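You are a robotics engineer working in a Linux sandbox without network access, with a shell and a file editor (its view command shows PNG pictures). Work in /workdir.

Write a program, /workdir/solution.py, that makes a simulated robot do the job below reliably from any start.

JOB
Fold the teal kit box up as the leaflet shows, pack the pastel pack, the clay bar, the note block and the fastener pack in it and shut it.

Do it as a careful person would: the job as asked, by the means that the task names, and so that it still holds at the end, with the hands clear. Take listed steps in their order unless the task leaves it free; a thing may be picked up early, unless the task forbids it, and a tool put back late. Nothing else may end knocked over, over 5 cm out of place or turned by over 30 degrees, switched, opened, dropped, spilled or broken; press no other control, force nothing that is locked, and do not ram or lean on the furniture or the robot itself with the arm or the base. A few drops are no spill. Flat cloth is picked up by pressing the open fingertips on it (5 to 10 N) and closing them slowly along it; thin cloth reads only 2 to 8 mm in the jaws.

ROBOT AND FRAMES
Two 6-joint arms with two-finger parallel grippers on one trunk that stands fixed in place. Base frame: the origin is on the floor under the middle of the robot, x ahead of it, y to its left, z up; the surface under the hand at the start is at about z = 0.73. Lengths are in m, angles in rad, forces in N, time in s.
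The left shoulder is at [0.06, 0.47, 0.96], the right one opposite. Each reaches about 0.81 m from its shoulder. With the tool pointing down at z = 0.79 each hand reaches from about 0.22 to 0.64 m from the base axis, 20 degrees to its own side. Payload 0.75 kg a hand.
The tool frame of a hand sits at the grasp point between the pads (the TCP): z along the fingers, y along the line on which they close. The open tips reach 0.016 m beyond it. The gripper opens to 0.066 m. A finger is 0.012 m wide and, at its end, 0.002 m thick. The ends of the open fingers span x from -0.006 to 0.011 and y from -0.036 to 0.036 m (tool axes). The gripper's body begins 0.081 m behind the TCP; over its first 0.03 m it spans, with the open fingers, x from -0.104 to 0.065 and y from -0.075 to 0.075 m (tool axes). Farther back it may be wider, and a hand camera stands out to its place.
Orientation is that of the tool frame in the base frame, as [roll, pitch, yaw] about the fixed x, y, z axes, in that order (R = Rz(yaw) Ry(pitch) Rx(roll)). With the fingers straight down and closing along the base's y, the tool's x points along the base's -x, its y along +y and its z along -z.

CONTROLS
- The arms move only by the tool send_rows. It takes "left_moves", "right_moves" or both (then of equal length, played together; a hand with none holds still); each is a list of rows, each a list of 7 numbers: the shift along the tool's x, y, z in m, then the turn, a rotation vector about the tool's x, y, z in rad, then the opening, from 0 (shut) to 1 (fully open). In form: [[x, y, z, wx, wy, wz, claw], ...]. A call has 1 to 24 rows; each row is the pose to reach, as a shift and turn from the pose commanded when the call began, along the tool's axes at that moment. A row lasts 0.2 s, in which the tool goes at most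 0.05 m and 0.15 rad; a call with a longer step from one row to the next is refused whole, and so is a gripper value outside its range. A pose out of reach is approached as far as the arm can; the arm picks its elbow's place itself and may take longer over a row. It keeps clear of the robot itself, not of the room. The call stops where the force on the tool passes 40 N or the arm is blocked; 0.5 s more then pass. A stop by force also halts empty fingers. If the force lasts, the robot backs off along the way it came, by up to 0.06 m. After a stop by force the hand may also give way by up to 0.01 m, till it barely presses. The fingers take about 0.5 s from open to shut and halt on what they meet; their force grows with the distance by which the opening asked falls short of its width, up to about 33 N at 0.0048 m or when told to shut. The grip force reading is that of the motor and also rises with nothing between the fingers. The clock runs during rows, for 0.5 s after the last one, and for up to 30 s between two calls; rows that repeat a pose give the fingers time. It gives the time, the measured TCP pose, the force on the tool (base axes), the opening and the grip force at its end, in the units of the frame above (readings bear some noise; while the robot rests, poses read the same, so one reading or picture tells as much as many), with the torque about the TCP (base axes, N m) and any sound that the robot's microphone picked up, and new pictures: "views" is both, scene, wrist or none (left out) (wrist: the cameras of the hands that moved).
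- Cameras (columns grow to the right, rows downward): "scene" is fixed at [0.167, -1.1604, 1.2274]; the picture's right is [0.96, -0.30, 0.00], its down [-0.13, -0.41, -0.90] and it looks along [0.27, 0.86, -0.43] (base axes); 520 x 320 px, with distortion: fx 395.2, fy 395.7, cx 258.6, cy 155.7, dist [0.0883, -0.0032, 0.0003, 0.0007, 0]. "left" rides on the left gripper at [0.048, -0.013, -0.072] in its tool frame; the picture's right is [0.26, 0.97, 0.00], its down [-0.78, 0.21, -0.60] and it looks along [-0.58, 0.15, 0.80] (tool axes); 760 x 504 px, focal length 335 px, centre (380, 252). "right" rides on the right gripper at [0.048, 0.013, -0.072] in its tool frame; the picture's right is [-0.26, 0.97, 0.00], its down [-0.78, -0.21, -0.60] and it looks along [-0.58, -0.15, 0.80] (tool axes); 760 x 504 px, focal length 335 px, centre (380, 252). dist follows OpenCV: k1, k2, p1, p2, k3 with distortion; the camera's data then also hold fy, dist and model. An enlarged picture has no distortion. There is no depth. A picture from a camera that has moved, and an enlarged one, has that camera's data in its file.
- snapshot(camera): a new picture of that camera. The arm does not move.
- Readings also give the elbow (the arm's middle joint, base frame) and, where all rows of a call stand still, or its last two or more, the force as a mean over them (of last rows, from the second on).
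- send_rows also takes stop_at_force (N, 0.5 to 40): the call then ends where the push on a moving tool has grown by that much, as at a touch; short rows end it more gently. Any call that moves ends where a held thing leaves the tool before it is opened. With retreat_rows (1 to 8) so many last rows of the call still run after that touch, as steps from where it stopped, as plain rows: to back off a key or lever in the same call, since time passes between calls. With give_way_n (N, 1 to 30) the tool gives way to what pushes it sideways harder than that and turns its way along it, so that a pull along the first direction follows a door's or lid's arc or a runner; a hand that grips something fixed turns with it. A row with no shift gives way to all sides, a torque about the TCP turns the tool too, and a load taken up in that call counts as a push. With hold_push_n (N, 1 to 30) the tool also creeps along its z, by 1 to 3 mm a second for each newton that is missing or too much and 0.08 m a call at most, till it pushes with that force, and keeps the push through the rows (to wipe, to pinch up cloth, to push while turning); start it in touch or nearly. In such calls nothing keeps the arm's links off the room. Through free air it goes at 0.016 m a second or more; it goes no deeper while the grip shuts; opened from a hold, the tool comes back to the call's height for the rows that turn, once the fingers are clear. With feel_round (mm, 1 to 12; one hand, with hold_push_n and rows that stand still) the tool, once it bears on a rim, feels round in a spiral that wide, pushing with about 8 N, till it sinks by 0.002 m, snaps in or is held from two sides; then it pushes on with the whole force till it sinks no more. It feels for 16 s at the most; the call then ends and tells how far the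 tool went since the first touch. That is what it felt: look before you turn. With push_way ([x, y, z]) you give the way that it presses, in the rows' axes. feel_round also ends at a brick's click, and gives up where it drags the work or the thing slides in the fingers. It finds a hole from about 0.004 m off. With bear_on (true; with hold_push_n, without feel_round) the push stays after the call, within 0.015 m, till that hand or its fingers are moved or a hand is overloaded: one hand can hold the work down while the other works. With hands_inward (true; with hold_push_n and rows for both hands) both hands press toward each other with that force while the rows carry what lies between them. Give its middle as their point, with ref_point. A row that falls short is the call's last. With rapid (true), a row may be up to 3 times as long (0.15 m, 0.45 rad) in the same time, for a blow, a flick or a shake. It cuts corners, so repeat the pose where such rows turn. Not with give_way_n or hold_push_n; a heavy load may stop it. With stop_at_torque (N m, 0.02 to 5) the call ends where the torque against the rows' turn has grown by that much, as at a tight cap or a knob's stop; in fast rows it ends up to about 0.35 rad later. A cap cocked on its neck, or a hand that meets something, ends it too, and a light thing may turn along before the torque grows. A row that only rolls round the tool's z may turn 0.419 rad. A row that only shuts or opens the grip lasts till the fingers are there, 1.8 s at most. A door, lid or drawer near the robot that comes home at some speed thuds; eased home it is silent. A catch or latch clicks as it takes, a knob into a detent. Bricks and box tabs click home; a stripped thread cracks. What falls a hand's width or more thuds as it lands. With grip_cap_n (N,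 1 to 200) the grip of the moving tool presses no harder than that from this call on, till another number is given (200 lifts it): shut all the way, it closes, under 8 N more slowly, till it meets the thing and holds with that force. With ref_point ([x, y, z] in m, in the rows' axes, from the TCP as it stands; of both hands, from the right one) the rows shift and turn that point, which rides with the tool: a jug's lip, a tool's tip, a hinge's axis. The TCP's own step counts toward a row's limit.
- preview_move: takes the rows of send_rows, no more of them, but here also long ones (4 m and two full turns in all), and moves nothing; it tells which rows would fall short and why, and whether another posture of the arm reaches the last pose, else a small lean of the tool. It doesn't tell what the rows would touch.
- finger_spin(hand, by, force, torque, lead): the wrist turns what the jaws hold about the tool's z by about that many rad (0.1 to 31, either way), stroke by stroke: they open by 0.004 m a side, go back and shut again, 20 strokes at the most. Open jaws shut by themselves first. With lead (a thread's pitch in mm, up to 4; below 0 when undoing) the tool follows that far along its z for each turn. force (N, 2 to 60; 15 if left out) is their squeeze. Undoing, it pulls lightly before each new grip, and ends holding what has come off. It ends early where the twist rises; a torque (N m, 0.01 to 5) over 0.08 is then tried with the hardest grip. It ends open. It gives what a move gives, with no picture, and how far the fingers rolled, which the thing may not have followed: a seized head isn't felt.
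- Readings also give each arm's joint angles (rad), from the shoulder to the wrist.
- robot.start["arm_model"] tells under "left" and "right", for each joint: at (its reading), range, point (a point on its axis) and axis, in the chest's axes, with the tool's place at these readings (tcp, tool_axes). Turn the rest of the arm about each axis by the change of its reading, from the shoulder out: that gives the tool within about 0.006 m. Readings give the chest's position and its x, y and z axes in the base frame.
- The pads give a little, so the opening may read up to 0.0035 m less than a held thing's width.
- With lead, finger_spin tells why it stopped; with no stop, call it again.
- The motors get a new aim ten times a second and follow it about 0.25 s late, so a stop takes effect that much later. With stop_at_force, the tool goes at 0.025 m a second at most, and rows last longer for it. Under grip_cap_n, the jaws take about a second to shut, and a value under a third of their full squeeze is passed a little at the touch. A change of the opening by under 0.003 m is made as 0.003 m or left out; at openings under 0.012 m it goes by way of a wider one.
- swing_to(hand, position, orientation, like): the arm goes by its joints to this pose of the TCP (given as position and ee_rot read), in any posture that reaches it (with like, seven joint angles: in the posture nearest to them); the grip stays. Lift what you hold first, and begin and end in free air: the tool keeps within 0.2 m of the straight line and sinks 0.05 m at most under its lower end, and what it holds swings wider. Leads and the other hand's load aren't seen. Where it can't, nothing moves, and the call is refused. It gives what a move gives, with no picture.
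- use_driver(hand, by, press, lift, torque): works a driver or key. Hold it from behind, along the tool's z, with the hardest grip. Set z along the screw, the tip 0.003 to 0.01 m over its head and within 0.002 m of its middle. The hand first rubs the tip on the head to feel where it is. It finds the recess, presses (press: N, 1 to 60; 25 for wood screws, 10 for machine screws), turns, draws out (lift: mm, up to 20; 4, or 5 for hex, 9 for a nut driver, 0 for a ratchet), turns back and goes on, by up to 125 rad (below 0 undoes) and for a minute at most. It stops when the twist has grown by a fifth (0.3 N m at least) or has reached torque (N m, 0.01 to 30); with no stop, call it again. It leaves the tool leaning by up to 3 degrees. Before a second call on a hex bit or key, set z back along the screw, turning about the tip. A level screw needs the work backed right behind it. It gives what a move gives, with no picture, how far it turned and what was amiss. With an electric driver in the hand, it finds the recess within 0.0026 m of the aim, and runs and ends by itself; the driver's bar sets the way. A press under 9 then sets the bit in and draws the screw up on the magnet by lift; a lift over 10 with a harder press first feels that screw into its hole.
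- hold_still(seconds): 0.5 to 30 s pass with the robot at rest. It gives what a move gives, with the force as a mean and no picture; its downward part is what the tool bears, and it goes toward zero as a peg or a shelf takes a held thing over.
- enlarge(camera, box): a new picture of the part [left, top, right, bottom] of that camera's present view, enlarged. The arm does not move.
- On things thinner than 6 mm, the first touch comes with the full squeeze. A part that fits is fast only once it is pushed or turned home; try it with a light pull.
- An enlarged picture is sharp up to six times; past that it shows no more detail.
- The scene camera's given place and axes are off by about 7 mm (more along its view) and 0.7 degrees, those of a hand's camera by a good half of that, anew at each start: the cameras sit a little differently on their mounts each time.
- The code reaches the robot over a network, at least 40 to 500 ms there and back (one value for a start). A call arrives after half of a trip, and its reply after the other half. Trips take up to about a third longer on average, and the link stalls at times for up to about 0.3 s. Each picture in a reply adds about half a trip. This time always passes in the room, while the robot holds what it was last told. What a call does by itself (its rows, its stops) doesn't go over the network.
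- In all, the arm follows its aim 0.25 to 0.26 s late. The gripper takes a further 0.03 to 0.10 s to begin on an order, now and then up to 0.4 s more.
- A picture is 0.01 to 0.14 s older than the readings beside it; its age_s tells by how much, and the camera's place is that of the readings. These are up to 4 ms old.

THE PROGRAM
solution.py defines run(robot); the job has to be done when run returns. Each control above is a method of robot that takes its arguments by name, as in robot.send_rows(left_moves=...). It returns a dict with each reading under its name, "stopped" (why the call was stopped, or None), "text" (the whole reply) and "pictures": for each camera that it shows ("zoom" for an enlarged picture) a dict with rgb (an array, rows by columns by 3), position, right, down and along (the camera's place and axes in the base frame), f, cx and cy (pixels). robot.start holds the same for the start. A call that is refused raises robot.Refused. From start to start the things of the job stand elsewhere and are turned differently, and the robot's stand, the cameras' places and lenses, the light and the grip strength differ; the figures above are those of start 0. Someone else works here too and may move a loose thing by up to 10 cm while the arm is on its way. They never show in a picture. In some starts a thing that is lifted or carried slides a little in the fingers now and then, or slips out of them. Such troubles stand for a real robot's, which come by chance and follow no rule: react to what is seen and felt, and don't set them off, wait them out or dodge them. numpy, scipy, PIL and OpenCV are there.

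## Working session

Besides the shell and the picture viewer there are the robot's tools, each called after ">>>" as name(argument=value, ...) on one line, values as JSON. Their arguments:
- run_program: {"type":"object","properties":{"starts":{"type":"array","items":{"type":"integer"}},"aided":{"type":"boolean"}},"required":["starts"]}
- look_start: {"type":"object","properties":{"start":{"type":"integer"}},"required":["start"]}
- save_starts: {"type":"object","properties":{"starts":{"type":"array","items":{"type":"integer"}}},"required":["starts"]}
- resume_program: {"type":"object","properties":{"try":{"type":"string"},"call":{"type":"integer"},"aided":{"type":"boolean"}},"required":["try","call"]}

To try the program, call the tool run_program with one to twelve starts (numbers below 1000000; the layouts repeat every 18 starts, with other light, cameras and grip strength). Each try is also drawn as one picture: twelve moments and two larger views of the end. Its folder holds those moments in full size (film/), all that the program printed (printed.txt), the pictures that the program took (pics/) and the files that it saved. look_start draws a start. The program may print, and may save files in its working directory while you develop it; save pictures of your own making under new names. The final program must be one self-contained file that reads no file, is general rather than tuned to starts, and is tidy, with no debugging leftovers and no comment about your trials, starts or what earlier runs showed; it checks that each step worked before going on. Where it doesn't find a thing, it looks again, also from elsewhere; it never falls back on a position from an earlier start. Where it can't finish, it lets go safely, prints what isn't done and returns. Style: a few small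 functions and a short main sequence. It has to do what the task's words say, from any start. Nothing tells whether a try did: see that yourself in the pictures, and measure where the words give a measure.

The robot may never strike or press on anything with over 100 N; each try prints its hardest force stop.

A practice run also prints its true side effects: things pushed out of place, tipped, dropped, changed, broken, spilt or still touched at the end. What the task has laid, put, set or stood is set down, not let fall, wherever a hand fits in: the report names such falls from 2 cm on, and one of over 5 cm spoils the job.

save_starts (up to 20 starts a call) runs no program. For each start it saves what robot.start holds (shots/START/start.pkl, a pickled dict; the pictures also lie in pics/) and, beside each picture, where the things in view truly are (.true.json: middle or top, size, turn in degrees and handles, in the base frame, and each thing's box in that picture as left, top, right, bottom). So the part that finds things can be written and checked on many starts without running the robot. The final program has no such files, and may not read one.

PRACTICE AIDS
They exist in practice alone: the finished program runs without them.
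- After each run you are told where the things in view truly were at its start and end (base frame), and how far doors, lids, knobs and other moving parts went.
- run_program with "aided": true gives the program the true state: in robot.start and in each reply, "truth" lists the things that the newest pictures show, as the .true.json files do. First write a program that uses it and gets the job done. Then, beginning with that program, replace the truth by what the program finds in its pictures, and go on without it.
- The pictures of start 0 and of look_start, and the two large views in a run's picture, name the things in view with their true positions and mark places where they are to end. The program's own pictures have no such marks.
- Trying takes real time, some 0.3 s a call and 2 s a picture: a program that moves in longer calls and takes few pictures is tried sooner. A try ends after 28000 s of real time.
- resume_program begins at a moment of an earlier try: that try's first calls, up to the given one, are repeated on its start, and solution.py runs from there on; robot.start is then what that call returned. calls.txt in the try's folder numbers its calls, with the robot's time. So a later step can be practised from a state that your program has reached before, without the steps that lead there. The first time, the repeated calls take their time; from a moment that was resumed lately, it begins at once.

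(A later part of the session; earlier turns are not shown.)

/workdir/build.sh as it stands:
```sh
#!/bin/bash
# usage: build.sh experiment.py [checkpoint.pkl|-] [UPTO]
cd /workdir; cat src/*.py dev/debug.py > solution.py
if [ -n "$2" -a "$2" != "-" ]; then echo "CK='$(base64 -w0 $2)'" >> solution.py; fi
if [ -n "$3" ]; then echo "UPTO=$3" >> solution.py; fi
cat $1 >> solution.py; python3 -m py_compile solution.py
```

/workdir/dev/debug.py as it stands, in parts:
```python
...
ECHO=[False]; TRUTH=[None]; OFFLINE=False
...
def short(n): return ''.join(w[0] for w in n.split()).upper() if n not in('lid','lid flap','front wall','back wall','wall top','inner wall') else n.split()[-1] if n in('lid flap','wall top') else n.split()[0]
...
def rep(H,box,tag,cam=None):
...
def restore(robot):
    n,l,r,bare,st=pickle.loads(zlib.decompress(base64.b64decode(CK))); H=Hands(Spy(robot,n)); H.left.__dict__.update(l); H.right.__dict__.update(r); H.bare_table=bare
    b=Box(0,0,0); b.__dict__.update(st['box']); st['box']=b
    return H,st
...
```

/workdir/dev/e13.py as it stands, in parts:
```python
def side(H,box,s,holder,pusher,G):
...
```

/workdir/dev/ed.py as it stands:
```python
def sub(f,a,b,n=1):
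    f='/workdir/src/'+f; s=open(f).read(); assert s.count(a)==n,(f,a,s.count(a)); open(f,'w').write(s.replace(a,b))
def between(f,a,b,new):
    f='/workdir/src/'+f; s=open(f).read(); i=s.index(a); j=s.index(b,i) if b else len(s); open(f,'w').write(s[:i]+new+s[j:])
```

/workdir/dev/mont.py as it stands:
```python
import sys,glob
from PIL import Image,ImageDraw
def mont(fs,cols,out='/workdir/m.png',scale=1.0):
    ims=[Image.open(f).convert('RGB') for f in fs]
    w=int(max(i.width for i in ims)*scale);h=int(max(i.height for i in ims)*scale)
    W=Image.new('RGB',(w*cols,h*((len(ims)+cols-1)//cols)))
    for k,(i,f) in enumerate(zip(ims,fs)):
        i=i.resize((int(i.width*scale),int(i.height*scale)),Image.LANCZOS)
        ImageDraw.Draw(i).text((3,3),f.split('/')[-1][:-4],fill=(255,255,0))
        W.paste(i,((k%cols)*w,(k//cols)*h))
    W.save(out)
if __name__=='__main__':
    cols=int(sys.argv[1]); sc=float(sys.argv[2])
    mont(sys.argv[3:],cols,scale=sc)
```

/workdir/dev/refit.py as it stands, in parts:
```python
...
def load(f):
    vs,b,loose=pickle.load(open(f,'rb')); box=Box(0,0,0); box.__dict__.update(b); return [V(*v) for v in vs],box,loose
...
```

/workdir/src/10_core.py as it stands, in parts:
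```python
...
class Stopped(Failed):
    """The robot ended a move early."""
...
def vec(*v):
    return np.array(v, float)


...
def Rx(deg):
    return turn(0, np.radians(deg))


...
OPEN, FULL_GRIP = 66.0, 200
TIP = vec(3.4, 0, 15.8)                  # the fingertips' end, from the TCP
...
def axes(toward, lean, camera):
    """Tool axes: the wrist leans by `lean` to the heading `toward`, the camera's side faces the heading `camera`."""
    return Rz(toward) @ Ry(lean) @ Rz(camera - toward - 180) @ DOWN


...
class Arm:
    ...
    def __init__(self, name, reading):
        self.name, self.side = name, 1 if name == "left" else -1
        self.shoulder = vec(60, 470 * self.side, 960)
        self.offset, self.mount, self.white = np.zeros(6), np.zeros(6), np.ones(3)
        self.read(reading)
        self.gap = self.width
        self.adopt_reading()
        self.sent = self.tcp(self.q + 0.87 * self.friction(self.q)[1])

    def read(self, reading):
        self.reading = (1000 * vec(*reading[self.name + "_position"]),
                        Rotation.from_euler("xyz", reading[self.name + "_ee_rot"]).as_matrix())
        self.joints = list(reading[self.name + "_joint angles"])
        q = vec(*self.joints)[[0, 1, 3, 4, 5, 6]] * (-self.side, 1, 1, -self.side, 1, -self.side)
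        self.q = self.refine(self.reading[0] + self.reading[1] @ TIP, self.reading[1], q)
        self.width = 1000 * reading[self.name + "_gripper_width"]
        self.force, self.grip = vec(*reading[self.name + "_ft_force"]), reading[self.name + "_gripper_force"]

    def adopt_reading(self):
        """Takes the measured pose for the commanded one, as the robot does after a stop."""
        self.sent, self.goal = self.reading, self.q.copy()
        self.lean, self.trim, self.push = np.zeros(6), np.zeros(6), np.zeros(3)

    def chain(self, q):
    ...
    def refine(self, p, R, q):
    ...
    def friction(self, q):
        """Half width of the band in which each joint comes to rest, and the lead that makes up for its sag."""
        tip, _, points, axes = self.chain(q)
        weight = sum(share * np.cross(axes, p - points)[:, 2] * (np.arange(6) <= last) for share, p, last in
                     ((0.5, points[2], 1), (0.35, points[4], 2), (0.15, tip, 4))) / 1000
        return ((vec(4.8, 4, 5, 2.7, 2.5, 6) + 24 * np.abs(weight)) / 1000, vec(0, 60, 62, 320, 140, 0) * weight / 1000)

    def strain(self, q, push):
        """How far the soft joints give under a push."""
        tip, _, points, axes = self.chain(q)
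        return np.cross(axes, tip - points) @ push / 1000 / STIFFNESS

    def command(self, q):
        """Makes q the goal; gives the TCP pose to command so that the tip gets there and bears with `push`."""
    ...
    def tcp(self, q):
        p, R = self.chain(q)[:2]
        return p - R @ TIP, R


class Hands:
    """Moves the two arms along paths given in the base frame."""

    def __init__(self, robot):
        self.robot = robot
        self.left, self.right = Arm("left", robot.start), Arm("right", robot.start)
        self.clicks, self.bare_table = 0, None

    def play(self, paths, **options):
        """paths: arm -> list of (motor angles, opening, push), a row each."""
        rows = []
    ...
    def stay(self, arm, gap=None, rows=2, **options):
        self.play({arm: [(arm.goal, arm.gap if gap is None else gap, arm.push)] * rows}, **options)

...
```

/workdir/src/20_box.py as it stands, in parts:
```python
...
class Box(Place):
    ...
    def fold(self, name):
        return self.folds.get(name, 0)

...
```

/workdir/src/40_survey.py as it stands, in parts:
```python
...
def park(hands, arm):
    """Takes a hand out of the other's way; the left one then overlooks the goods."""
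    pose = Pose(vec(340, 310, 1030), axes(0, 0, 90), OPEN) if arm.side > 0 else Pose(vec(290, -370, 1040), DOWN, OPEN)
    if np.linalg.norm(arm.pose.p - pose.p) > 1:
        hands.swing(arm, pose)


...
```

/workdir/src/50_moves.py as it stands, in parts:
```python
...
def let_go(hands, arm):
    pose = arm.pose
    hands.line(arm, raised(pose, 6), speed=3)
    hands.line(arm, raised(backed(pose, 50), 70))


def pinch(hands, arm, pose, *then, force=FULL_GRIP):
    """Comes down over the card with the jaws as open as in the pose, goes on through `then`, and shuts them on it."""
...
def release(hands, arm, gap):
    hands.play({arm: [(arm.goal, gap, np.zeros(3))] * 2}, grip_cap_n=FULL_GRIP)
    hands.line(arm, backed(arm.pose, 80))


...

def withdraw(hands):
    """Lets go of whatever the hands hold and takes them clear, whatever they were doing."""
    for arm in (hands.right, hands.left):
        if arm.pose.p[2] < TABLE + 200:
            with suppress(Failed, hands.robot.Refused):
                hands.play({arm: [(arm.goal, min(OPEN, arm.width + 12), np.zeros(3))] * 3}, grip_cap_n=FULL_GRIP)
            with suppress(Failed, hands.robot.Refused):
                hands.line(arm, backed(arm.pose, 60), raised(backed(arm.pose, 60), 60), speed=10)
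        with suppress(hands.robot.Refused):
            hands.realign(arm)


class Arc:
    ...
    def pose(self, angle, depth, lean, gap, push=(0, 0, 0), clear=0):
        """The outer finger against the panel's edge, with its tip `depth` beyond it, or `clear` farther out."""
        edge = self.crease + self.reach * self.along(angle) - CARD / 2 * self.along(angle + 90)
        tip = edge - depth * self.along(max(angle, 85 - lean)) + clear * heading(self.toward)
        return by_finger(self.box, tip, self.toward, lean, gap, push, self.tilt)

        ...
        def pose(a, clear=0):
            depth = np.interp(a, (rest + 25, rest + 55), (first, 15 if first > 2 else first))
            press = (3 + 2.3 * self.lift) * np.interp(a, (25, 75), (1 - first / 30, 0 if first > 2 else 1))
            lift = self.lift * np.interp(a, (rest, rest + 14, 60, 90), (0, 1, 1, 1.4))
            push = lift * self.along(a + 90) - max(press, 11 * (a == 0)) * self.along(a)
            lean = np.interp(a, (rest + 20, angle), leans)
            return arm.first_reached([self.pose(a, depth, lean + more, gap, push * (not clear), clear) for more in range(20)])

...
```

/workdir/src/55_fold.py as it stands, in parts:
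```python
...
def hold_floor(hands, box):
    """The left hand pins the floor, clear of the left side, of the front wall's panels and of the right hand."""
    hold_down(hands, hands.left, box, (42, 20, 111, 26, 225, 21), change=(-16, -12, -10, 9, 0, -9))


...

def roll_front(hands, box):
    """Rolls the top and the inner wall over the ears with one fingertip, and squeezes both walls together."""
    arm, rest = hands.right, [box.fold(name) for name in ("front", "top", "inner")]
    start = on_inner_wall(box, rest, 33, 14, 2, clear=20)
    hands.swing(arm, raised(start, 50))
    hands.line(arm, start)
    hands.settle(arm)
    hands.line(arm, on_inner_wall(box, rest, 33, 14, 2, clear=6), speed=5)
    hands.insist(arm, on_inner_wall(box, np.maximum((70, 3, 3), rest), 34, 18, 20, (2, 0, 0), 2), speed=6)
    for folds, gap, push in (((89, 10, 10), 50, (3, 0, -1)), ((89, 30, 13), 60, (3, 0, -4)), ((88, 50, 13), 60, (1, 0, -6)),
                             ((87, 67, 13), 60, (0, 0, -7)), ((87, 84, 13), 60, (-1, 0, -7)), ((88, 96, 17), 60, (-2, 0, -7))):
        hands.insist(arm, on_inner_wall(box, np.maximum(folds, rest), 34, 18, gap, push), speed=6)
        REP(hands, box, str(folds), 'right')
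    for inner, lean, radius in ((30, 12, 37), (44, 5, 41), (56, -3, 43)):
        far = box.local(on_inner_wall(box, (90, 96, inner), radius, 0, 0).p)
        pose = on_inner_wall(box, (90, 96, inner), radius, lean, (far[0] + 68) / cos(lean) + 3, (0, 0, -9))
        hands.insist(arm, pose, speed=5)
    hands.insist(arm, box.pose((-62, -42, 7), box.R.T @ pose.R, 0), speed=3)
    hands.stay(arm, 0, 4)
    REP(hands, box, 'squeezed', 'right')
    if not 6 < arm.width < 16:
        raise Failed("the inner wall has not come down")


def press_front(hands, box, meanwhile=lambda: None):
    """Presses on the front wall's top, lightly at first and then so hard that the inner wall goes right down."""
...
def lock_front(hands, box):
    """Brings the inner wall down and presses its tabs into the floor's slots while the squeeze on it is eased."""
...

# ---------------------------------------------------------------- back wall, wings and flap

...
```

```bash
cd /workdir && sed -n '70,92p' runs/067_start1/log.txt | cut -c1-200 | grep "|l" | sed 's/box([^)]*)//' ; grep -n -A4 -B2 "held thing" runs/065_start3/log.txt | cut -c1-220; python3 - <<'E'
import pickle,glob,numpy as np
for f in sorted(glob.glob('runs/067_start1/fit*.truth')):
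    t,n=pickle.load(open(f,'rb'))
    print(f[-11:-6],n,' '.join(f"{k[:4]}({1000*t[k]['centre'][0]:.0f},{1000*t[k]['centre'][1]:.0f},{t[k]['yaw']:.0f})" for k in ('fastener pack','note block','school goods board') if k in t), end=' | ' if int(f[-8:-6])%2 else '\n')
E
```

```text
[407] (87, 84, 13): inner=16 LS=89 top=89  |l 25 8 5 e -1 -0 1 F 0 1 16 w1.1 g0 |r -59 -43 32 e -2 -3 -4 F -2 -3 8 w60.1 g1
[409] (88, 96, 17): inner=36  |l 25 8 5 e -1 -0 1 F 0 -0 15 w0.7 g0 |r -60 -42 20 e -2 -2 -4 F 2 1 8 w60.1 g1
[416] squeezed: inner=109 LFE=90 top=72  |l 29 8 7 e 3 0 3 F -0 2 2 w2.2 g0 |r -58 -41 12 e 4 1 5 F 4 1 -4 w8.5 g19
[426] press 18 clicks 0:   |l -60 28 51 e 0 3 -0 F 1 -2 5 w2.5 g0 |r -61 -40 14 e 1 2 7 F 1 1 -3 w8.9 g8
[429] press 26 clicks 0: inner=106 top=75  |l -59 28 50 e 1 3 -1 F 3 -4 14 w2.5 g0 |r -61 -40 13 e 1 2 6 F 2 -0 -6 w8.9 g8
[492] press 18 clicks 0: RS=92 top=77  |l -60 29 49 e 0 4 -2 F -0 1 5 w2.5 g0 |r -56 -39 8 e 4 3 0 F -2 -2 2 w8.9 g7
[495] press 26 clicks 0: inner=102  |l -59 29 48 e 1 4 -3 F -2 6 16 w2.4 g0 |r -56 -39 8 e 4 3 0 F -2 -3 2 w8.9 g8
[543] press 18 clicks 0: top=80  |l -59 28 49 e 1 3 -2 F 1 1 6 w2.1 g0 |r -58 -38 8 e 2 4 0 F -0 -1 1 w8.9 g8
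[546] press 26 clicks 2:   |l -59 28 49 e 1 3 -2 F -0 2 15 w2.0 g0 |r -58 -38 8 e 2 4 0 F -1 -1 2 w8.9 g8
44-  bring 374.6 -102.9 -2.2 to 375 -102
45-[282] tipped: front=42 box(-19 -1 45 y0 t42) |l -85 -16 5 e -3 -1 1 F -5 8 26 w1.4 g0 |r -26 -82 94 e -1 -1 -3 F 5 6 -6 w1.8 g33
46:   ! 287 stopped in row 6 (right hand): the held thing left the tool; the commanded pose is now the measured one
47:  FAILED crease the front wall stopped in row 6 (right hand): the held thing left the tool; the commanded pose is now the measured one
48-  fit10: 372.3 -110.2 -2.2 front=20 RS=88 n=291/331
49-[299] crease the front wall: front=22 RS=85 box(-2 -2 1 y-1 t0)
50-checkpoint 5 at call 299
51-== 5 raise the front wall
fit01 57 fast(347,-16,-85) note(437,-7,-85) scho(387,46,-85) | fit02 75 fast(347,-16,-85) note(437,-7,-85) scho(387,46,-85)
fit03 100 fast(347,-16,-85) note(437,-7,-85) scho(387,46,-85) | fit04 130 fast(347,-16,-85) note(437,-7,-85) scho(387,46,-85)
fit05 146 fast(347,-16,-85) note(437,-7,-85) scho(387,46,-85) | fit06 173 fast(347,-16,-85) note(437,-7,-85) scho(387,46,-85)
fit07 201 fast(386,-3,-92) note(437,-7,-85) scho(387,46,-85) | fit08 217 fast(386,-3,-92) note(437,-7,-85) scho(387,46,-85)
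fit09 248 fast(386,-3,-92) note(437,-7,-85) scho(387,46,-85) | fit10 280 fast(386,-3,-92) note(437,-7,-85) scho(387,46,-85)
fit11 306 fast(386,-3,-92) note(437,-7,-85) scho(387,46,-85) | fit12 334 fast(386,-3,-92) note(437,-7,-85) scho(387,46,-85)
fit13 353 fast(386,-3,-92) note(437,-7,-85) scho(387,46,-85) | fit14 382 fast(386,-3,-92) note(437,-7,-85) scho(387,46,-85)
fit15 439 fast(386,-3,-92) note(437,-7,-85) scho(387,46,-85) | fit16 456 fast(386,-3,-92) note(437,-7,-85) scho(387,46,-85)
fit17 475 fast(386,-3,-92) note(437,-7,-85) scho(387,46,-85) | fit18 505 fast(386,-3,-92) note(437,-7,-85) scho(387,46,-85)
fit19 524 fast(386,-3,-92) note(437,-7,-85) scho(387,46,-85) | fit20 556 fast(386,-3,-92) note(437,-7,-85) scho(387,46,-85)
fit21 574 fast(386,-3,-92) note(437,-7,-85) scho(387,46,-85) | fit22 605 fast(386,-2,-92) note(437,-7,-85) scho(387,46,-85)
fit23 624 fast(386,-2,-92) note(437,-7,-85) scho(387,46,-85) | fit24 642 fast(386,-2,-92) note(437,-7,-85) scho(387,46,-85)
fit25 659 fast(386,-2,-92) note(437,-7,-85) scho(387,46,-85) | fit26 675 fast(386,-2,-92) note(437,-7,-85) scho(387,46,-85)
fit27 686 fast(386,-2,-92) note(437,-7,-85) scho(387,46,-85) | fit28 714 fast(386,-2,-92) note(437,-7,-85) scho(387,46,-85)
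fit29 751 fast(386,-2,-92) note(437,-7,-85) scho(387,46,-85) | fit30 774 fast(386,-2,-92) note(437,-7,-85) scho(387,46,-85)
fit31 790 fast(386,-2,-92) note(437,-7,-85) scho(387,46,-85) | fit32 823 fast(386,-2,-92) note(437,-7,-85) scho(387,46,-85)
fit33 842 fast(385,5,-94) note(435,-2,-87) scho(387,46,-85) | fit34 861 fast(385,5,-95) note(435,-2,-88) scho(387,46,-85)
fit35 899 fast(385,5,-95) note(435,-2,-88) scho(388,55,-88) | fit36 931 fast(385,5,-95) note(435,-2,-88) scho(388,55,-88)
fit37 964 fast(385,5,-95) note(435,-2,-88) scho(388,55,-88) | fit38 988 fast(385,5,-95) note(435,-2,-88) scho(388,55,-88)
fit39 1059 fast(380,5,-93) note(350,-182,-92) scho(387,55,-88) | fit40 1095 fast(380,5,-93) note(350,-182,-92) scho(387,55,-88)
fit41 1161 fast(380,5,-93) note(350,-182,-92) scho(387,55,-88) | fit42 1219 fast(305,-179,-93) note(354,-182,-92) scho(387,55,-88)
fit43 1254 fast(305,-179,-93) note(354,-182,-92) scho(387,55,-88) | fit44 1319 fast(302,-179,-93) note(352,-183,-92) scho(387,55,-88)
```

```bash
cd /workdir && R=runs/067_start1; python3 dev/mont.py 2 0.8 $R/spot01.jpg $R/spot17.jpg $R/spot28.jpg $R/spot31.jpg
```

```text
(no output)
```

View /workdir/m.png

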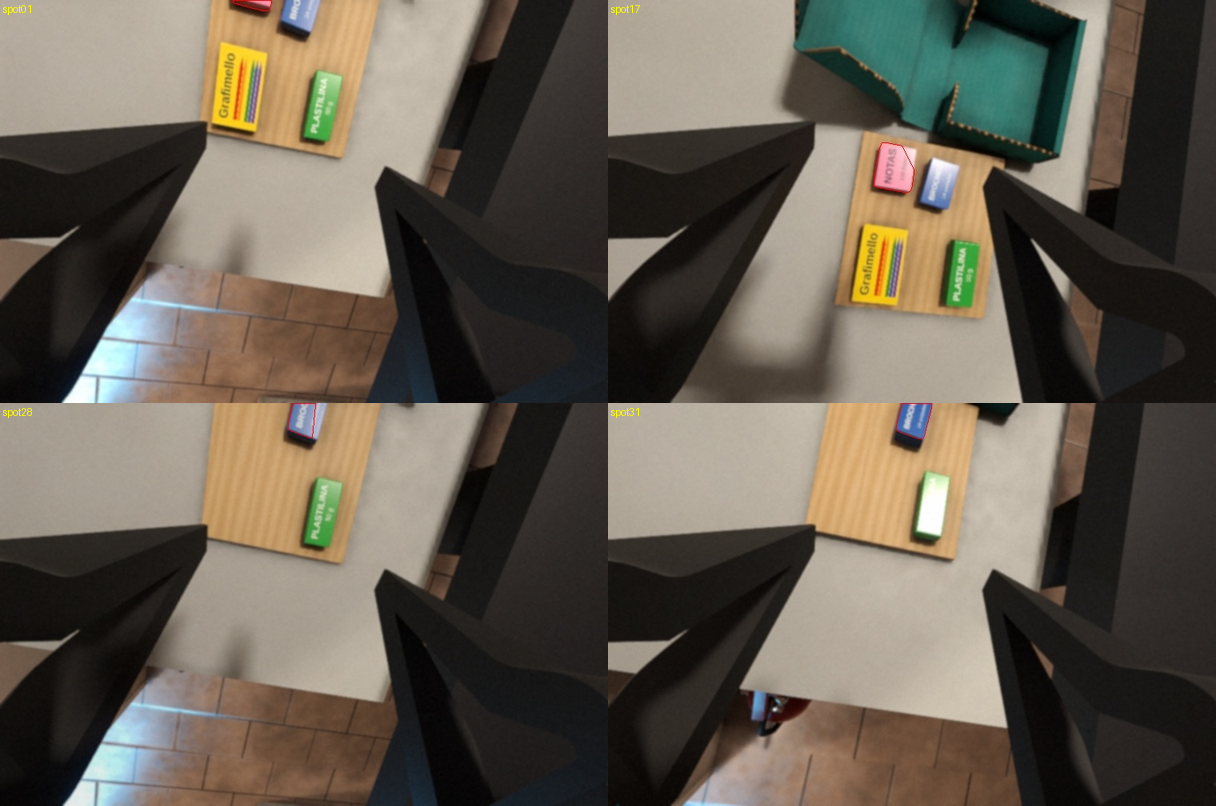

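```bash
cd /workdir && sed -n '/def send/,/def straight/p' old/src_065/10_core.py; sed -n '51,100p' runs/065_start3/log.txt | grep "|l" | sed 's/box([^)]*)//; s/|r.*//' | cut -c1-170; grep -n "stopped" runs/06[3-7]*/log.txt | cut -c1-150; cat src/40_survey.py
```

```text
    def send(self, rows, options):
        moves = {}
        for arm in rows[0]:
            (p0, R0), arm.sent = arm.sent, rows[-1][arm][:2]
            moves[arm.name + "_moves"] = np.array([[*(R0.T @ (p - p0) / 1000), *logr(R0.T @ R), np.clip(gap / OPEN, 0, 1)]
                                                   for p, R, gap in (row[arm] for row in rows)]).tolist()
        reply = self.robot.send_rows(**moves, **options)
        self.clicks += reply["text"].count("click")
        for arm in (self.left, self.right):
            arm.read(reply)
        DEBUG_LOG(self, reply)
        short = [arm for arm in (self.left, self.right) if reply["stopped"] or arm.name + " hand out of reach" in reply["text"]]
        for arm in short:
            if arm in rows[0]:
                arm.adopt_reading()
            else:
                arm.sent = arm.reading
        for arm in short:
            if arm not in rows[0] and arm.push.any():
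                self.stay(arm)
        if short:
            raise Stopped(reply["stopped"] or f"the {short[0].name} hand fell short")

    @staticmethod
    def straight(arm, poses, speed):
[332] turned: front=91 inner=8 LFE=90 RFE=90 RS=88 top=10  |l 40 15 5 e -2 -5 1 F 1 -0 21 w0.0 g0 
[358] (89, 10, 10): front=91 inner=9 RFE=90 top=11  |l 40 16 5 e -2 -4 1 F -4 7 22 w1.0 g0 
[360] (89, 30, 13): inner=13 LFE=91 top=31  |l 40 16 5 e -2 -4 1 F -3 6 22 w1.0 g0 
[362] (88, 50, 13): top=49  |l 40 16 5 e -2 -4 1 F -1 2 22 w1.0 g0 
[364] (87, 67, 13): LFE=93 top=63  |l 40 16 5 e -2 -4 1 F -1 2 22 w1.0 g0 
[366] (87, 84, 13): LS=88 top=84  |l 40 15 5 e -2 -5 1 F -0 3 21 w1.0 g0 
[368] (88, 96, 17): inner=16 LS=90 RS=90 top=98  |l 40 15 5 e -2 -5 1 F -1 3 22 w1.0 g0 
[374] squeezed: inner=109 LFE=90 LS=88 top=71  |l 42 16 5 e -0 -4 1 F -2 2 22 w1.0 g0 
[384] press 18 clicks 2: inner=100 top=80  |l -62 21 51 e -2 -4 -0 F -1 3 16 w2.1 g0 
[387] press 26 clicks 2:   |l -62 21 51 e -2 -4 -0 F 3 -5 21 w2.1 g0 
[431] pushed: inner=100 LBE=31  |l 43 35 33 e -0 -7 12 F 7 -9 -4 w0.7 g0 
[432] pushed:   |l 43 35 33 e -0 -7 12 F 7 -9 -4 w0.7 g0 
[459] pushed:   |l 45 33 32 e 2 -8 12 F 6 -10 -5 w1.8 g0 
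[460] pushed:   |l 45 33 32 e 2 -8 12 F 6 -10 -5 w1.8 g0 
[489] pinched: RBE=-17  |l -61 30 45 e 2 -10 14 F -2 4 10 w8.8 g12 
[492] twisted: RBE=149  |l -61 30 45 e 2 -10 14 F -2 4 10 w8.8 g12 
runs/064_start3/log.txt:73:   ! 374 stopped in row 3 (left hand): the force on the tool passed its limit at 46 N (the readings are from after the stop
runs/064_start3/log.txt:74:  FAILED raise the front wall stopped in row 3 (left hand): the force on the tool passed its limit at 46 N (the readings ar
runs/064_start3/log.txt:93:   ! 463 stopped in row 3 (left hand): the force on the tool passed its limit at 49 N (the readings are from after the stop
runs/064_start3/log.txt:94:  FAILED raise the front wall stopped in row 3 (left hand): the force on the tool passed its limit at 49 N (the readings ar
runs/064_start3/log.txt:97:STOPPED 5 stopped in row 3 (left hand): the force on the tool passed its limit at 49 N (the readings are from after the sto
runs/065_start1/log.txt:71:   ! 420 stopped in row 1 (right hand): the held thing left the tool; the commanded pose is now the measured one
runs/065_start1/log.txt:72:  FAILED lock the front wall stopped in row 1 (right hand): the held thing left the tool; the commanded pose is now the mea
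runs/065_start1/log.txt:73:   ! 422 stopped in row 11 (right hand): the force on the tool passed its limit at 40 N (the readings are from after the st
runs/065_start1/log.txt:96:   ! 544 stopped in row 2 (right hand): the force on the tool passed its limit at 40 N (the readings are from after the sto
runs/065_start1/log.txt:98:   ! 548 stopped in row 2 (right hand): the force on the tool passed its limit at 54 N (the readings are from after the sto
runs/065_start1/log.txt:99:   ! 550 stopped in row 4 (right hand): the force on the tool passed its limit at 49 N (the readings are from after the sto
runs/065_start1/log.txt:100:   ! 552 stopped in row 4 (right hand): the force on the tool passed its limit at 48 N (the readings are from after the st
runs/065_start1/log.txt:108:   ! 586 stopped in row 2 (right hand): the force on the tool passed its limit at 45 N (the readings are from after the st
runs/065_start1/log.txt:109:   ! 588 stopped in row 8 (right hand): the force on the tool passed its limit at 43 N (the readings are from after the st
runs/065_start1/log.txt:110:   ! 590 stopped in row 8 (right hand): the force on the tool passed its limit at 46 N (the readings are from after the st
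runs/065_start1/log.txt:117:   ! 621 stopped in row 3 (right hand): the force on the tool passed its limit at 49 N (the readings are from after the st
runs/065_start1/log.txt:118:   ! 623 stopped in row 6 (right hand): the force on the tool passed its limit at 44 N (the readings are from after the st
runs/065_start1/log.txt:119:   ! 625 stopped in row 6 (right hand): the force on the tool passed its limit at 50 N (the readings are from after the st
runs/065_start3/log.txt:46:   ! 287 stopped in row 6 (right hand): the held thing left the tool; the commanded pose is now the measured one
runs/065_start3/log.txt:47:  FAILED crease the front wall stopped in row 6 (right hand): the held thing left the tool; the commanded pose is now the m
runs/067_start1/log.txt:47:   ! 293 stopped in row 8 (right hand): the held thing left the tool; the commanded pose is now the measured one
runs/067_start1/log.txt:48:  FAILED crease the front wall stopped in row 8 (right hand): the held thing left the tool; the commanded pose is now the m
runs/067_start1/log.txt:72:   ! 412 stopped in row 2 (right hand): the held thing left the tool; the commanded pose is now the measured one
runs/067_start3/log.txt:88:   ! 500 stopped in row 3 (right hand): the force on the tool passed its limit at 43 N (the readings are from after the sto
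runs/067_start6/log.txt:204:   ! 854 stopped in row 2 (right hand): the force on the tool passed its limit at 40 N (the readings are from after the st
runs/067_start6/log.txt:205:  FAILED shut the lid stopped in row 2 (right hand): the force on the tool passed its limit at 40 N (the readings are from
runs/067_start6/log.txt:214:   ! 914 stopped in row 4 (left hand): the force on the tool passed its limit at 43 N (the readings are from after the sto
runs/067_start6/log.txt:215:  FAILED shut the lid stopped in row 4 (left hand): the force on the tool passed its limit at 43 N (the readings are from 
runs/067_start6/log.txt:223:   ! 970 stopped in row 4 (left hand): the force on the tool passed its limit at 41 N (the readings are from after the sto
runs/067_start6/log.txt:224:  FAILED shut the lid stopped in row 4 (left hand): the force on the tool passed its limit at 41 N (the readings are from 
runs/067_start6/log.txt:261:STOPPED 19 stopped in row 4 (left hand): the force on the tool passed its limit at 41 N (the readings are from after the s


# ---------------------------------------------------------------- finding the blank

def looking_at(point, R, distance):
    """The pose with these axes from which the camera sees the point past the open fingers."""
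    return Pose(point - R @ (unit((-0.3, 0, 0.95)) * distance + vec(48, 0, -72) - TIP), R, OPEN)


def park(hands, arm):
    """Takes a hand out of the other's way; the left one then overlooks the goods."""
    pose = Pose(vec(340, 310, 1030), axes(0, 0, 90), OPEN) if arm.side > 0 else Pose(vec(290, -370, 1040), DOWN, OPEN)
    if np.linalg.norm(arm.pose.p - pose.p) > 1:
        hands.swing(arm, pose)


def view_at(hands, arm, pose):
    hands.swing(arm, pose)
    hands.stay(arm)
    return View(hands, arm)


def find_blank(hands):
    """Where the flat blank roughly lies."""
    guesses = [Box(x, y, yaw) for x in range(230, 500, 50) for y in range(-320, 30, 50) for yaw in (-30, 0, 30)]
    for x, y in ((390, -150), (390, -40), (360, -270), (480, -150)):
        view = view_at(hands, hands.right, looking_at(vec(x, y, TABLE), DOWN, 410))
        maps = card_maps([view])
        box = search([view], max(guesses, key=partial(overlap, maps)), {})
        if overlap(maps, box) > 0.5 * overlap([(cam, card * 0 + 1) for cam, card in maps], box) > 200:
            return box
    raise Failed("the blank is not found")


def table_colour(views):
    """The colour cast of a camera, taken from the grey table."""
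    grid = np.mgrid[200:600:8, -250:300:8, TABLE:TABLE + 1].reshape(3, -1).T
    colours = np.vstack([sample(v.rgb, project(v.camera(), grid))[:, 0] for v in views])
    colours = colours[(colours.min(1) > 45) & (tealness(colours) < 0.12)]
    return np.median(colours / colours.mean(1, keepdims=True), 0)


def survey(hands):
    """Finds the blank, takes views of it from many postures of both arms, and calibrates on them."""
    looks = {hands.right: ((0, 15, 180, 290), (-90, 20, 120, 250), (-90, 25, -110, 230), (180, 10, -150, 200),
                           (90, 15, 170, 220), (-150, 30, 150, 230), (0, 25, -140, 260)),
             hands.left: ((90, 25, 180, 290), (60, 35, 110, 250), (110, 35, -150, 230), (130, 35, 150, 210),
                          (90, 45, 90, 230), (45, 35, 170, 250), (100, 30, 60, 280))}
    park(hands, hands.left)
    box, views = find_blank(hands), []
    middle = vec(np.clip(box.x + 30, 350, 380), np.clip(box.y, -200, -100), TABLE)
    for arm in looks:
        own = []
        for toward, lean, camera, distance in looks[arm]:
            poses = (looking_at(middle + (0, d * arm.side, 0), axes(toward, lean, camera), distance) for d in range(0, 200, 20))
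            own += [view_at(hands, arm, pose) for pose in list(filter(arm.reaches, poses))[:1]]
        arm.white = table_colour(own)
        views += own
        park(hands, arm)
    return calibrate(hands, views, box)
```

```bash
cd /workdir
cat > /tmp/e1.py <<'E'
exec(open('dev/ed.py').read())
between('10_core.py','        for arm in short:\n            arm.adopt_reading()','    @staticmethod\n    def straight','''        if short:
            for arm in short:
                arm.adopt_reading()
            self.realign()
            raise Stopped(reply["stopped"] or f"the {short[0].name} hand fell short")

    def realign(self):
        """Makes the robot's commanded poses those that are reckoned with here: rows only add to them, and stops alter them."""
        for arm in (self.left, self.right):
            p, R = arm.sent
            with suppress(self.robot.Refused):
                arm.read(self.robot.swing_to(hand=arm.name, position=(p / 1000).tolist(), like=arm.joints,
                                             orientation=Rotation.from_matrix(R).as_euler("xyz").tolist()))

''')
sub('10_core.py','''        self.adopt_reading()
        self.sent = self.tcp(self.q + 0.87 * self.friction(self.q)[1])
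''','''        self.adopt_reading()
''')
sub('10_core.py','''        """Takes the measured pose for the commanded one, as the robot does after a stop."""
        self.sent, self.goal = self.reading, self.q.copy()
        self.lean, self.trim, self.push = np.zeros(6), np.zeros(6), np.zeros(3)
''','''        """Makes the place where the arm has got to its goal."""
        self.goal, self.lean, self.trim, self.push = self.q, np.zeros(6), np.zeros(6), np.zeros(3)
        self.sent = self.command(self.q)
''')
sub('50_moves.py','''        with suppress(hands.robot.Refused):
            hands.realign(arm)
''','')
sub('45_track.py','''    park(hands, hands.left)
    for headings''','''    hands.realign()
    park(hands, hands.left)
    for headings''')
sub('70_main.py','''    withdraw(hands)
    for tries_left''','''    hands.realign()
    for tries_left''')
E
cat dev/ed.py; python3 /tmp/e1.py; grep -n "self.reading\|\.tcp(" src/*.py; cat dev/sweep.py
```

```text
def sub(f,a,b,n=1):
    f='/workdir/src/'+f; s=open(f).read(); assert s.count(a)==n,(f,a,s.count(a)); open(f,'w').write(s.replace(a,b))
def between(f,a,b,new):
    f='/workdir/src/'+f; s=open(f).read(); i=s.index(a); j=s.index(b,i) if b else len(s); open(f,'w').write(s[:i]+new+s[j:])
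src/10_core.py:122:        self.reading = (1000 * vec(*reading[self.name + "_position"]),
src/10_core.py:126:        self.q = self.refine(self.reading[0] + self.reading[1] @ TIP, self.reading[1], q)
src/10_core.py:213:        return self.tcp(q + self.lean * band + sag + self.strain(q, self.push) + self.trim)
"""Kinematic dry run of all steps over layouts, with clearances. usage: sweep.py layouts [steps]"""
import sys
exec(open('/workdir/dev/clear.py').read()); OFFLINE=True
def DEBUG(*a): pass
def REP(*a): pass
def check_unmoved(h): pass
def things(s):
    b,t=layout(s); G={g.name:Place(*(1000*vec(*t[g.name]['centre'][:2])),t[g.name]['yaw']+90,739) for g in GOODS}
    p=G['pastel pack']; c=p.origin-p.R@vec(45,45,9); return b,G,Place(c[0],c[1],p.yaw,730)
def solid(pl,sz): return _bx((-sz[0]/2,sz[0]/2),(-sz[1]/2,sz[1]/2),(0,sz[2]))@pl.R.T+pl.origin
ROWS=[]; NOTES=set()
def _play(self,paths,**o):
    n=max(map(len,paths.values()))
    for i in range(n):
        for arm,path in paths.items():
            q,g,p=path[min(i,len(path)-1)]
            if np.abs(q-arm.goal).max()>.5: NOTES.add(f'jump {arm.name} {arm.tip(q)[0].round()}')
            if abs(q[4])<.25 and arm.tip(q)[0][2]<800: NOTES.add(f'singular {arm.name}')
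            if q[2]<.5: NOTES.add(f'stretched {arm.name}')
            arm.goal=arm.q=q; arm.gap=g; arm.push=p; arm.width=max(g,WIDTH[0])
        if i%3==0 or i==n-1: ROWS.append((self.left.pose,self.right.pose,[a.name for a in paths]))
    self.clicks+=1
Hands.play=_play; WIDTH=[8.6]
class R:
    start=pickle.load(open('/workdir/shots/7/start.pkl','rb')); Refused=ZeroDivisionError
    def __getattr__(s,k): return lambda **kw: s.start
class View:
    def __init__(s,h,a): s.arm=a
def fit(views,box,loose): return box,True
def scene_masks(h): return None,np.zeros((9,9))
Hands.realign=lambda s,a:0
def table_colour(v): return np.ones(3)
_PT={}
def hp(pose):
    g=round(pose.gap/8)*8
    if g not in _PT: _PT[g]=np.vstack([cloud(v,14)[0] for v in hand_solids(Pose(np.zeros(3),np.eye(3),g)).values()])[::2]
    return _PT[g]@pose.R.T+pose.p
def one(s,only):
    global spot,clutter,find_blank,calibrate
    box,G,B=things(s); hands=Hands(R()); edge=solid(B,(170,190,9))[:,1].min(); ey=min(-265,box.y-145,edge+10-340)
    obst={'board':solid(B,(170,190,9)),**{g.name:solid(G[g.name],g.size) for g in GOODS}}
    eq={k:np.unique(ConvexHull(v).equations.round(6),axis=0) for k,v in obst.items()}
    P=cloud(obst['board'],3)[0]
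    clutter=lambda h,b:(park(h,h.left),P)[1]; find_blank=lambda h:box; calibrate=lambda h,v,b:(NOTES.add(f'views {len(v)}') if len(v)<13 else 0,b)[1]
    spot=lambda v,g,b,base=None: None if base else G[g.name]
    print(f'--- layout {s} edge {edge:.0f} easel {ey:.0f}')
    for k,step in [(-1,None)]+list(enumerate(STEPS)):
        ROWS.clear(); NOTES.clear(); WIDTH[0]=8.6
        try:
            if k<0: box=begin(hands)
            else:
                if 'pack' in step.words[:4]: g=step.action.keywords['good']; WIDTH[0]=g.size[0]; eq.pop(g.name); NOTES.add((lambda q:'%s lean %d flip %d'%(q.arm.name,np.degrees(np.arccos(-q.R[2,2])),q.flip))(choose_grasp(hands,g,G[g.name],slot_of(box,g))))
                b=bring(hands,box,step.station)
                if b is not box: NOTES.add(f'at {b.x:.0f},{b.y:.0f}')
                box=b; park(hands,hands.right)
                if k<2:
                    n=('side',(-1,1)[k]); step.action(hands,box); observe(hands,box,{}); park(hands,hands.right); step.action(hands,box.folded({n:20})); box=box.folded({n:88,('front ear',n[1]):-18,('back ear',n[1]):-18})
                else: box=step.action(hands,box)
                observe(hands,box,step.loose); step.is_done(hands,box)
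        except Failed as e: NOTES.add('FAIL '+str(e)); break_=1
        if only and k not in only: continue
        m={}; W=[]
        def note(n,d,p):
            if d<m.get(n,(999,))[0]: m[n]=(d,p.p)
        for l,r,mv in ROWS:
            pts={'left':hp(l),'right':hp(r)}
            for a,p in (('left',l),('right',r)):
                if a not in mv: continue
                Q=pts[a]
                note(a[0]+'.plat',np.maximum(Q[:,0]-180,Q[:,2]-833).min()-12,p)
                note(a[0]+'.easel',np.max([Q[:,1]-ey,(390+.35*(Q[:,2]-730)-Q[:,0])*.94,Q[:,2]-1000],0).min()-8,p)
                if Q[:,2].min()<790:
                    for n,e in eq.items(): note(a[0]+'.'+n.split()[0],(Q@e[:,:3].T+e[:,3]).max(1).min()-4,p)
            if np.linalg.norm(l.p-r.p)<330: d=cKDTree(pts['left']).query(pts['right'])[0].min()-22; note('hands',d,r if 'right' in mv else l); W.append((d,l,r))
        o=' '.join(f'{n}={d:.0f}@{p.round().astype(int).tolist()}'.replace(' ','') for n,(d,p) in m.items() if d<0)
        if 'hands' in o: w=min(W,key=lambda w:w[0]); o+=' '+gaps(w[2],None,w[1],8).split(' ')[0]
        if o or NOTES: print(k,step.words if step else 'begin',':',o,*sorted(NOTES)[:4])
if __name__=='__main__':
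    for s in eval(sys.argv[1]): one(s,eval(sys.argv[2]) if len(sys.argv)>2 else None)
```

```bash
cd /workdir && sed -i 's/Hands.realign=lambda s,a:0/Hands.realign=lambda s:0/' dev/sweep.py && cat > /tmp/e2.py <<'E'
exec(open('dev/ed.py').read())
between('10_core.py','        self.reading = (1000','        self.joints','''        p = 1000 * vec(*reading[self.name + "_position"])
        R = Rotation.from_euler("xyz", reading[self.name + "_ee_rot"]).as_matrix()
''')
sub('10_core.py','self.refine(self.reading[0] + self.reading[1] @ TIP, self.reading[1], q)','self.refine(p + R @ TIP, R, q)')
between('10_core.py','        return self.tcp(q + self.lean','\n\nclass Hands','''        p, R = self.chain(q + self.lean * band + sag + self.strain(q, self.push) + self.trim)[:2]
        return p - R @ TIP, R
''')
E
python3 /tmp/e2.py; grep -n "reading" src/*.py | grep -v "^src/10_core"; cat > dev/e50.py <<'E'
def run(robot):
    hands,st=restore(robot); box=st['box']; ECHO[0]=True; LOUD[0]=False
    park(hands,hands.right); hold_floor(hands,box)
    rep(hands,box,'held'); hands.realign(); rep(hands,box,'realigned'); 
    hands.left.sent=(hands.left.sent[0]+(0,0,3),hands.left.sent[1]); hands.realign(); rep(hands,box,'realigned+3')
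    hands.left.sent=(hands.left.sent[0]-(0,0,3),hands.left.sent[1]); hands.realign(); rep(hands,box,'realigned')
    roll_front(hands,box); let_go(hands,hands.left); LOUD[0]=True
    def ease():
        for force in (12,7,7,4,7):
            hands.stay(hands.right,0,6,grip_cap_n=force); rep(hands,box,f'cap {force}','right')
    press_front(hands,box,ease)
E
./build.sh dev/e50.py runs/067_start3/ck_6.pkl
```

```text
src/30_vision.py:45:    """One picture of a hand's camera, with the arm's readings at that moment."""
```

>>> resume_program(try="067_start3", call=365, aided=true)

```text
start 3: the program ran to its end; ended at 709 s after 54 calls; force stops 0; side effects: kit box front is still touched; kit box inner is still touched; picture: runs/068_start3/film.png
truly, at the start (base frame, m): teal kit box middle [0.324, -0.123, 0.731], turned -85.0 degrees; pastel pack middle [0.394, 0.191, 0.747], turned -97.0 degrees; teal kit box inside top [0.326, -0.123, 0.733], turned -85.0 degrees; clay bar middle [0.305, 0.203, 0.748], turned -97.0 degrees; note block middle [0.381, 0.089, 0.747], turned -97.0 degrees; fastener pack middle [0.292, 0.101, 0.748], turned -97.0 degrees; school goods board middle [0.344, 0.152, 0.734], turned -97.0 degrees; teal kit box left back ear middle [0.402, -0.013, 0.731], turned to 0.0 degrees (shut 90.0, open 0.0); teal kit box back wall middle [0.412, -0.115, 0.731], turned to -0.0 degrees (shut 90.0, open 0.0); teal kit box left side middle [0.314, -0.021, 0.731], turned to 0.0 degrees (shut 90.0, open 0.0); teal kit box front wall middle [0.236, -0.132, 0.731], turned to -0.0 degrees (shut 90.0, open 0.0); teal kit box right side middle [0.334, -0.226, 0.731], turned to 0.0 degrees (shut 90.0, open 0.0); teal kit box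 left lid wing middle [0.489, -0.014, 0.731], turned to 0.0 degrees (shut 90.0, open 0.0); teal kit box left front ear middle [0.224, -0.03, 0.731], turned to -0.0 degrees (shut 90.0, open 0.0); teal kit box right back ear middle [0.421, -0.217, 0.731], turned to 0.0 degrees (shut 90.0, open 0.0); teal kit box right front ear middle [0.244, -0.235, 0.731], turned to -0.0 degrees (shut 90.0, open 0.0)
truly, at the end (base frame, m): teal kit box middle [0.376, -0.101, 0.732], turned -87.0 degrees; pastel pack middle [0.394, 0.191, 0.747], turned -97.0 degrees; teal kit box inside top [0.378, -0.101, 0.733], turned -87.0 degrees; clay bar middle [0.305, 0.203, 0.748], turned -97.0 degrees; note block middle [0.381, 0.089, 0.747], turned -97.0 degrees; fastener pack middle [0.292, 0.101, 0.748], turned -97.0 degrees; teal kit box right front ear middle [0.316, -0.159, 0.754], turned to 89.7 degrees (shut 90.0, open 0.0); teal kit box inner wall middle [0.316, -0.104, 0.754], turned to 99.1 degrees (shut 90.0, open 0.0); teal kit box front wall middle [0.31, -0.105, 0.753], turned to 90.3 degrees (shut 90.0, open 0.0); teal kit box wall top middle [0.314, -0.105, 0.775], turned to 81.5 degrees (shut 90.0, open 0.0); teal kit box right side middle [0.381, -0.183, 0.753], turned to 88.8 degrees (shut 90.0, open 0.0); teal kit box left side middle [0.372, -0.019, 0.753], turned to 88.8 degrees (shut 90.0, open 0.0); teal kit box right back ear middle [0.468, -0.184, 0.753], turned to -12.8 degrees (shut 90.0, open 0.0); teal kit box back wall middle [0.464, -0.096, 0.731], turned to 0.1 degrees (shut 90.0, open 0.0); teal kit box left back ear middle [0.458, -0.009, 0.753], turned to -13.8 degrees (shut 90.0, open 0.0); teal kit box lid middle [0.547, -0.092, 0.732], turned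 to -0.0 degrees (shut 90.0, open 0.0)
truly, parts that move: teal kit box left back ear turns from 90 (shut) to 0 (open) degrees: 0 at the start, -30.7 to 0.1 on the way, -13.8 at the end; teal kit box back wall turns from 90 (shut) to 0 (open) degrees: -0 at the start, -1.6 to 1.1 on the way, 0.1 at the end; teal kit box left side turns from 90 (shut) to 0 (open) degrees: 0 at the start, 0 to 147.2 on the way, 88.8 at the end; teal kit box front wall turns from 90 (shut) to 0 (open) degrees: -0 at the start, -0.1 to 90.7 on the way, 90.3 at the end; teal kit box right side turns from 90 (shut) to 0 (open) degrees: 0 at the start, 0 to 146.8 on the way, 88.8 at the end; teal kit box left lid wing turns from 90 (shut) to 0 (open) degrees: 0 at the start, -0.3 to 0.4 on the way, 0.1 at the end; teal kit box left front ear turns from 90 (shut) to 0 (open) degrees: -0 at the start, -30.7 to 148.8 on the way, 89.7 at the end; teal kit box right back ear turns from 90 (shut) to 0 (open) degrees: 0 at the start, -28.7 to 0.1 on the way, -12.8 at the end
[371] held: front=51 LBE=-14 LFE=89 LS=87 RBE=-13 RFE=89 RS=86 box(-4 -1 -0 y-1 t0) |l 41 22 4 e -1 2 0 F -8 15 31 w0.3 g0
[373] realigned:  box(-4 -1 -0 y-1 t0) |l 41 22 4 e -1 2 0 F -8 14 31 w0.3 g0
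[375] realigned+3:  box(-4 -1 -0 y-1 t0) |l 41 22 4 e -1 2 0 F -2 4 29 w0.3 g0
[377] realigned:  box(-3 -2 -0 y-1 t0) |l 41 22 4 e -1 2 0 F -4 8 30 w0.3 g0
[385] (89, 10, 10): front=91 inner=8 top=10 box(-3 -2 -0 y-1 t0) |l 41 21 4 e -1 1 0 F -2 7 29 w0.0 g0 |r -81 -42 75 e -1 -3 -1 F -8 -5 1 w49.3 g0
[386] (89, 30, 13): inner=13 LFE=90 RFE=91 top=32 box(-3 -2 -0 y0 t0) |l 42 21 4 e -0 1 0 F -4 7 29 w0.0 g0 |r -70 -42 66 e 1 -3 -2 F -6 -6 4 w59.8 g0
[387] (88, 50, 13): top=51 box(-3 -2 -0 y0 t0) |l 42 21 4 e -0 1 0 F -3 8 29 w0.0 g0 |r -62 -42 55 e 0 -3 -3 F -3 -3 7 w60.5 g1
[388] (87, 67, 13): LFE=93 RFE=94 top=67 box(-3 -3 -0 y0 t0) |l 42 21 4 e -0 1 0 F -3 7 30 w0.0 g0 |r -59 -42 45 e -1 -3 -2 F -2 -2 7 w60.5 g1
[389] (87, 84, 13): inner=32 top=74 box(-3 -3 -0 y-1 t0) |l 42 21 4 e -0 1 0 F -2 6 28 w0.0 g0 |r -59 -42 31 e -2 -3 -5 F -3 -2 7 w60.2 g0
[390] (88, 96, 17): inner=49 LFE=94 RS=88 box(-3 -3 -0 y-1 t0) |l 42 21 4 e -0 1 0 F -3 6 30 w0.0 g0 |r -60 -42 21 e -2 -3 -4 F 2 1 6 w60.5 g0
[395] squeezed: inner=111 LFE=90 RFE=90 top=69 box(-3 -2 -0 y-1 t0) |l 42 21 4 e -0 1 0 F -2 4 28 w0.0 g0 |r -63 -48 5 e -1 -6 -2 F 1 -3 -4 w8.8 g33
[404] cap 12:  box(-1 1 2 y0 t1) |l -60 24 51 e -0 -1 0 F -4 6 21 w0.3 g0 |r -62 -45 7 e 0 -3 0 F 0 -2 -8 w8.8 g13
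[406] cap 7: inner=106 top=74 box(-1 -0 1 y0 t0) |l -60 23 51 e -0 -2 -0 F -3 5 19 w0.3 g0 |r -62 -45 7 e 0 -3 0 F 1 -2 -8 w9.1 g8
[408] cap 7:  box(-1 -0 1 y0 t0) |l -60 23 50 e -0 -2 -1 F -2 3 17 w0.3 g0 |r -62 -45 7 e 0 -3 0 F 0 -2 -8 w9.1 g8
   ! 409 heard: click, click
[410] cap 4: inner=101 LS=89 top=79 box(-1 -0 -0 y0 t0) |l -60 23 50 e 0 -2 -1 F -3 4 18 w0.3 g0 |r -62 -45 7 e 0 -3 0 F 3 -0 -5 w9.5 g3
[412] cap 7:  box(-1 -0 -0 y0 t0) |l -60 23 50 e 0 -2 -1 F -2 4 18 w0.3 g0 |r -62 -45 7 e 0 -3 0 F 3 -1 -5 w9.1 g6
[415] press 18 clicks 2:  box(-1 -0 -0 y0 t0) |l -60 23 49 e 0 -2 -2 F 1 -1 26 w0.3 g0 |r -62 -45 7 e 0 -3 0 F 2 0 -5 w9.1 g6
[418] press 26 clicks 2: inner=99 top=81 box(-1 -0 -0 y0 t0) |l -60 23 49 e 0 -2 -2 F 1 -4 31 w0.3 g0 |r -62 -45 7 e -0 -3 0 F 3 0 -6 w9.1 g7
```

```bash
cd /workdir && cat > /tmp/e3.py <<'E'
exec(open('dev/ed.py').read())
sub('55_fold.py' if 'def roll_front' in open('src/55_fold.py').read() else '50_moves.py','''((88, 50, 13), 60, (1, 0, -6)),
                             ((87, 67, 13), 60, (0, 0, -7)), ((87, 84, 13), 60, (-1, 0, -7)), ((88, 96, 17), 60, (-2, 0, -7))):''','''((86, 51, 13), 60, (0, 0, -6)),
                             ((80, 73, 13), 60, (-2, 0, -7)), ((79, 93, 13), 60, (-3, 0, -7)), ((87, 97, 17), 60, (-2, 0, -7))):''')
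between('55_fold.py','    def ease():','# ---------------------------------------------------------------- back wall','''    def ease():
        for force in (12, 7, 4):
            hands.stay(hands.right, 0, 6, grip_cap_n=force)

    if box.fold("inner") < 70:
        hold_floor(hands, box)
        roll_front(hands, box)
        let_go(hands, hands.left)
    else:
        pinch(hands, hands.right, box.pose((-60, -42, 8), Rx(16) @ axes(0, 0, -90), 40))
    for _ in range(3):
        box = press_front(hands, box, ease)
        if hands.clicks:
            break
        hands.stay(hands.right, 15, grip_cap_n=FULL_GRIP)
        hands.stay(hands.right, 0, 4)
    release(hands, hands.right, 30)
    return box


''')
E
python3 /tmp/e3.py; cat > dev/e51.py <<'E'
def run(robot):
    hands,st=restore(robot); box=st['box']; ECHO[0]=True
    park(hands,hands.right); box=lock_front(hands,box); rep(hands,box,'end','right')
E
./build.sh dev/e51.py runs/067_start3/ck_6.pkl
```

```text
(no output)
```

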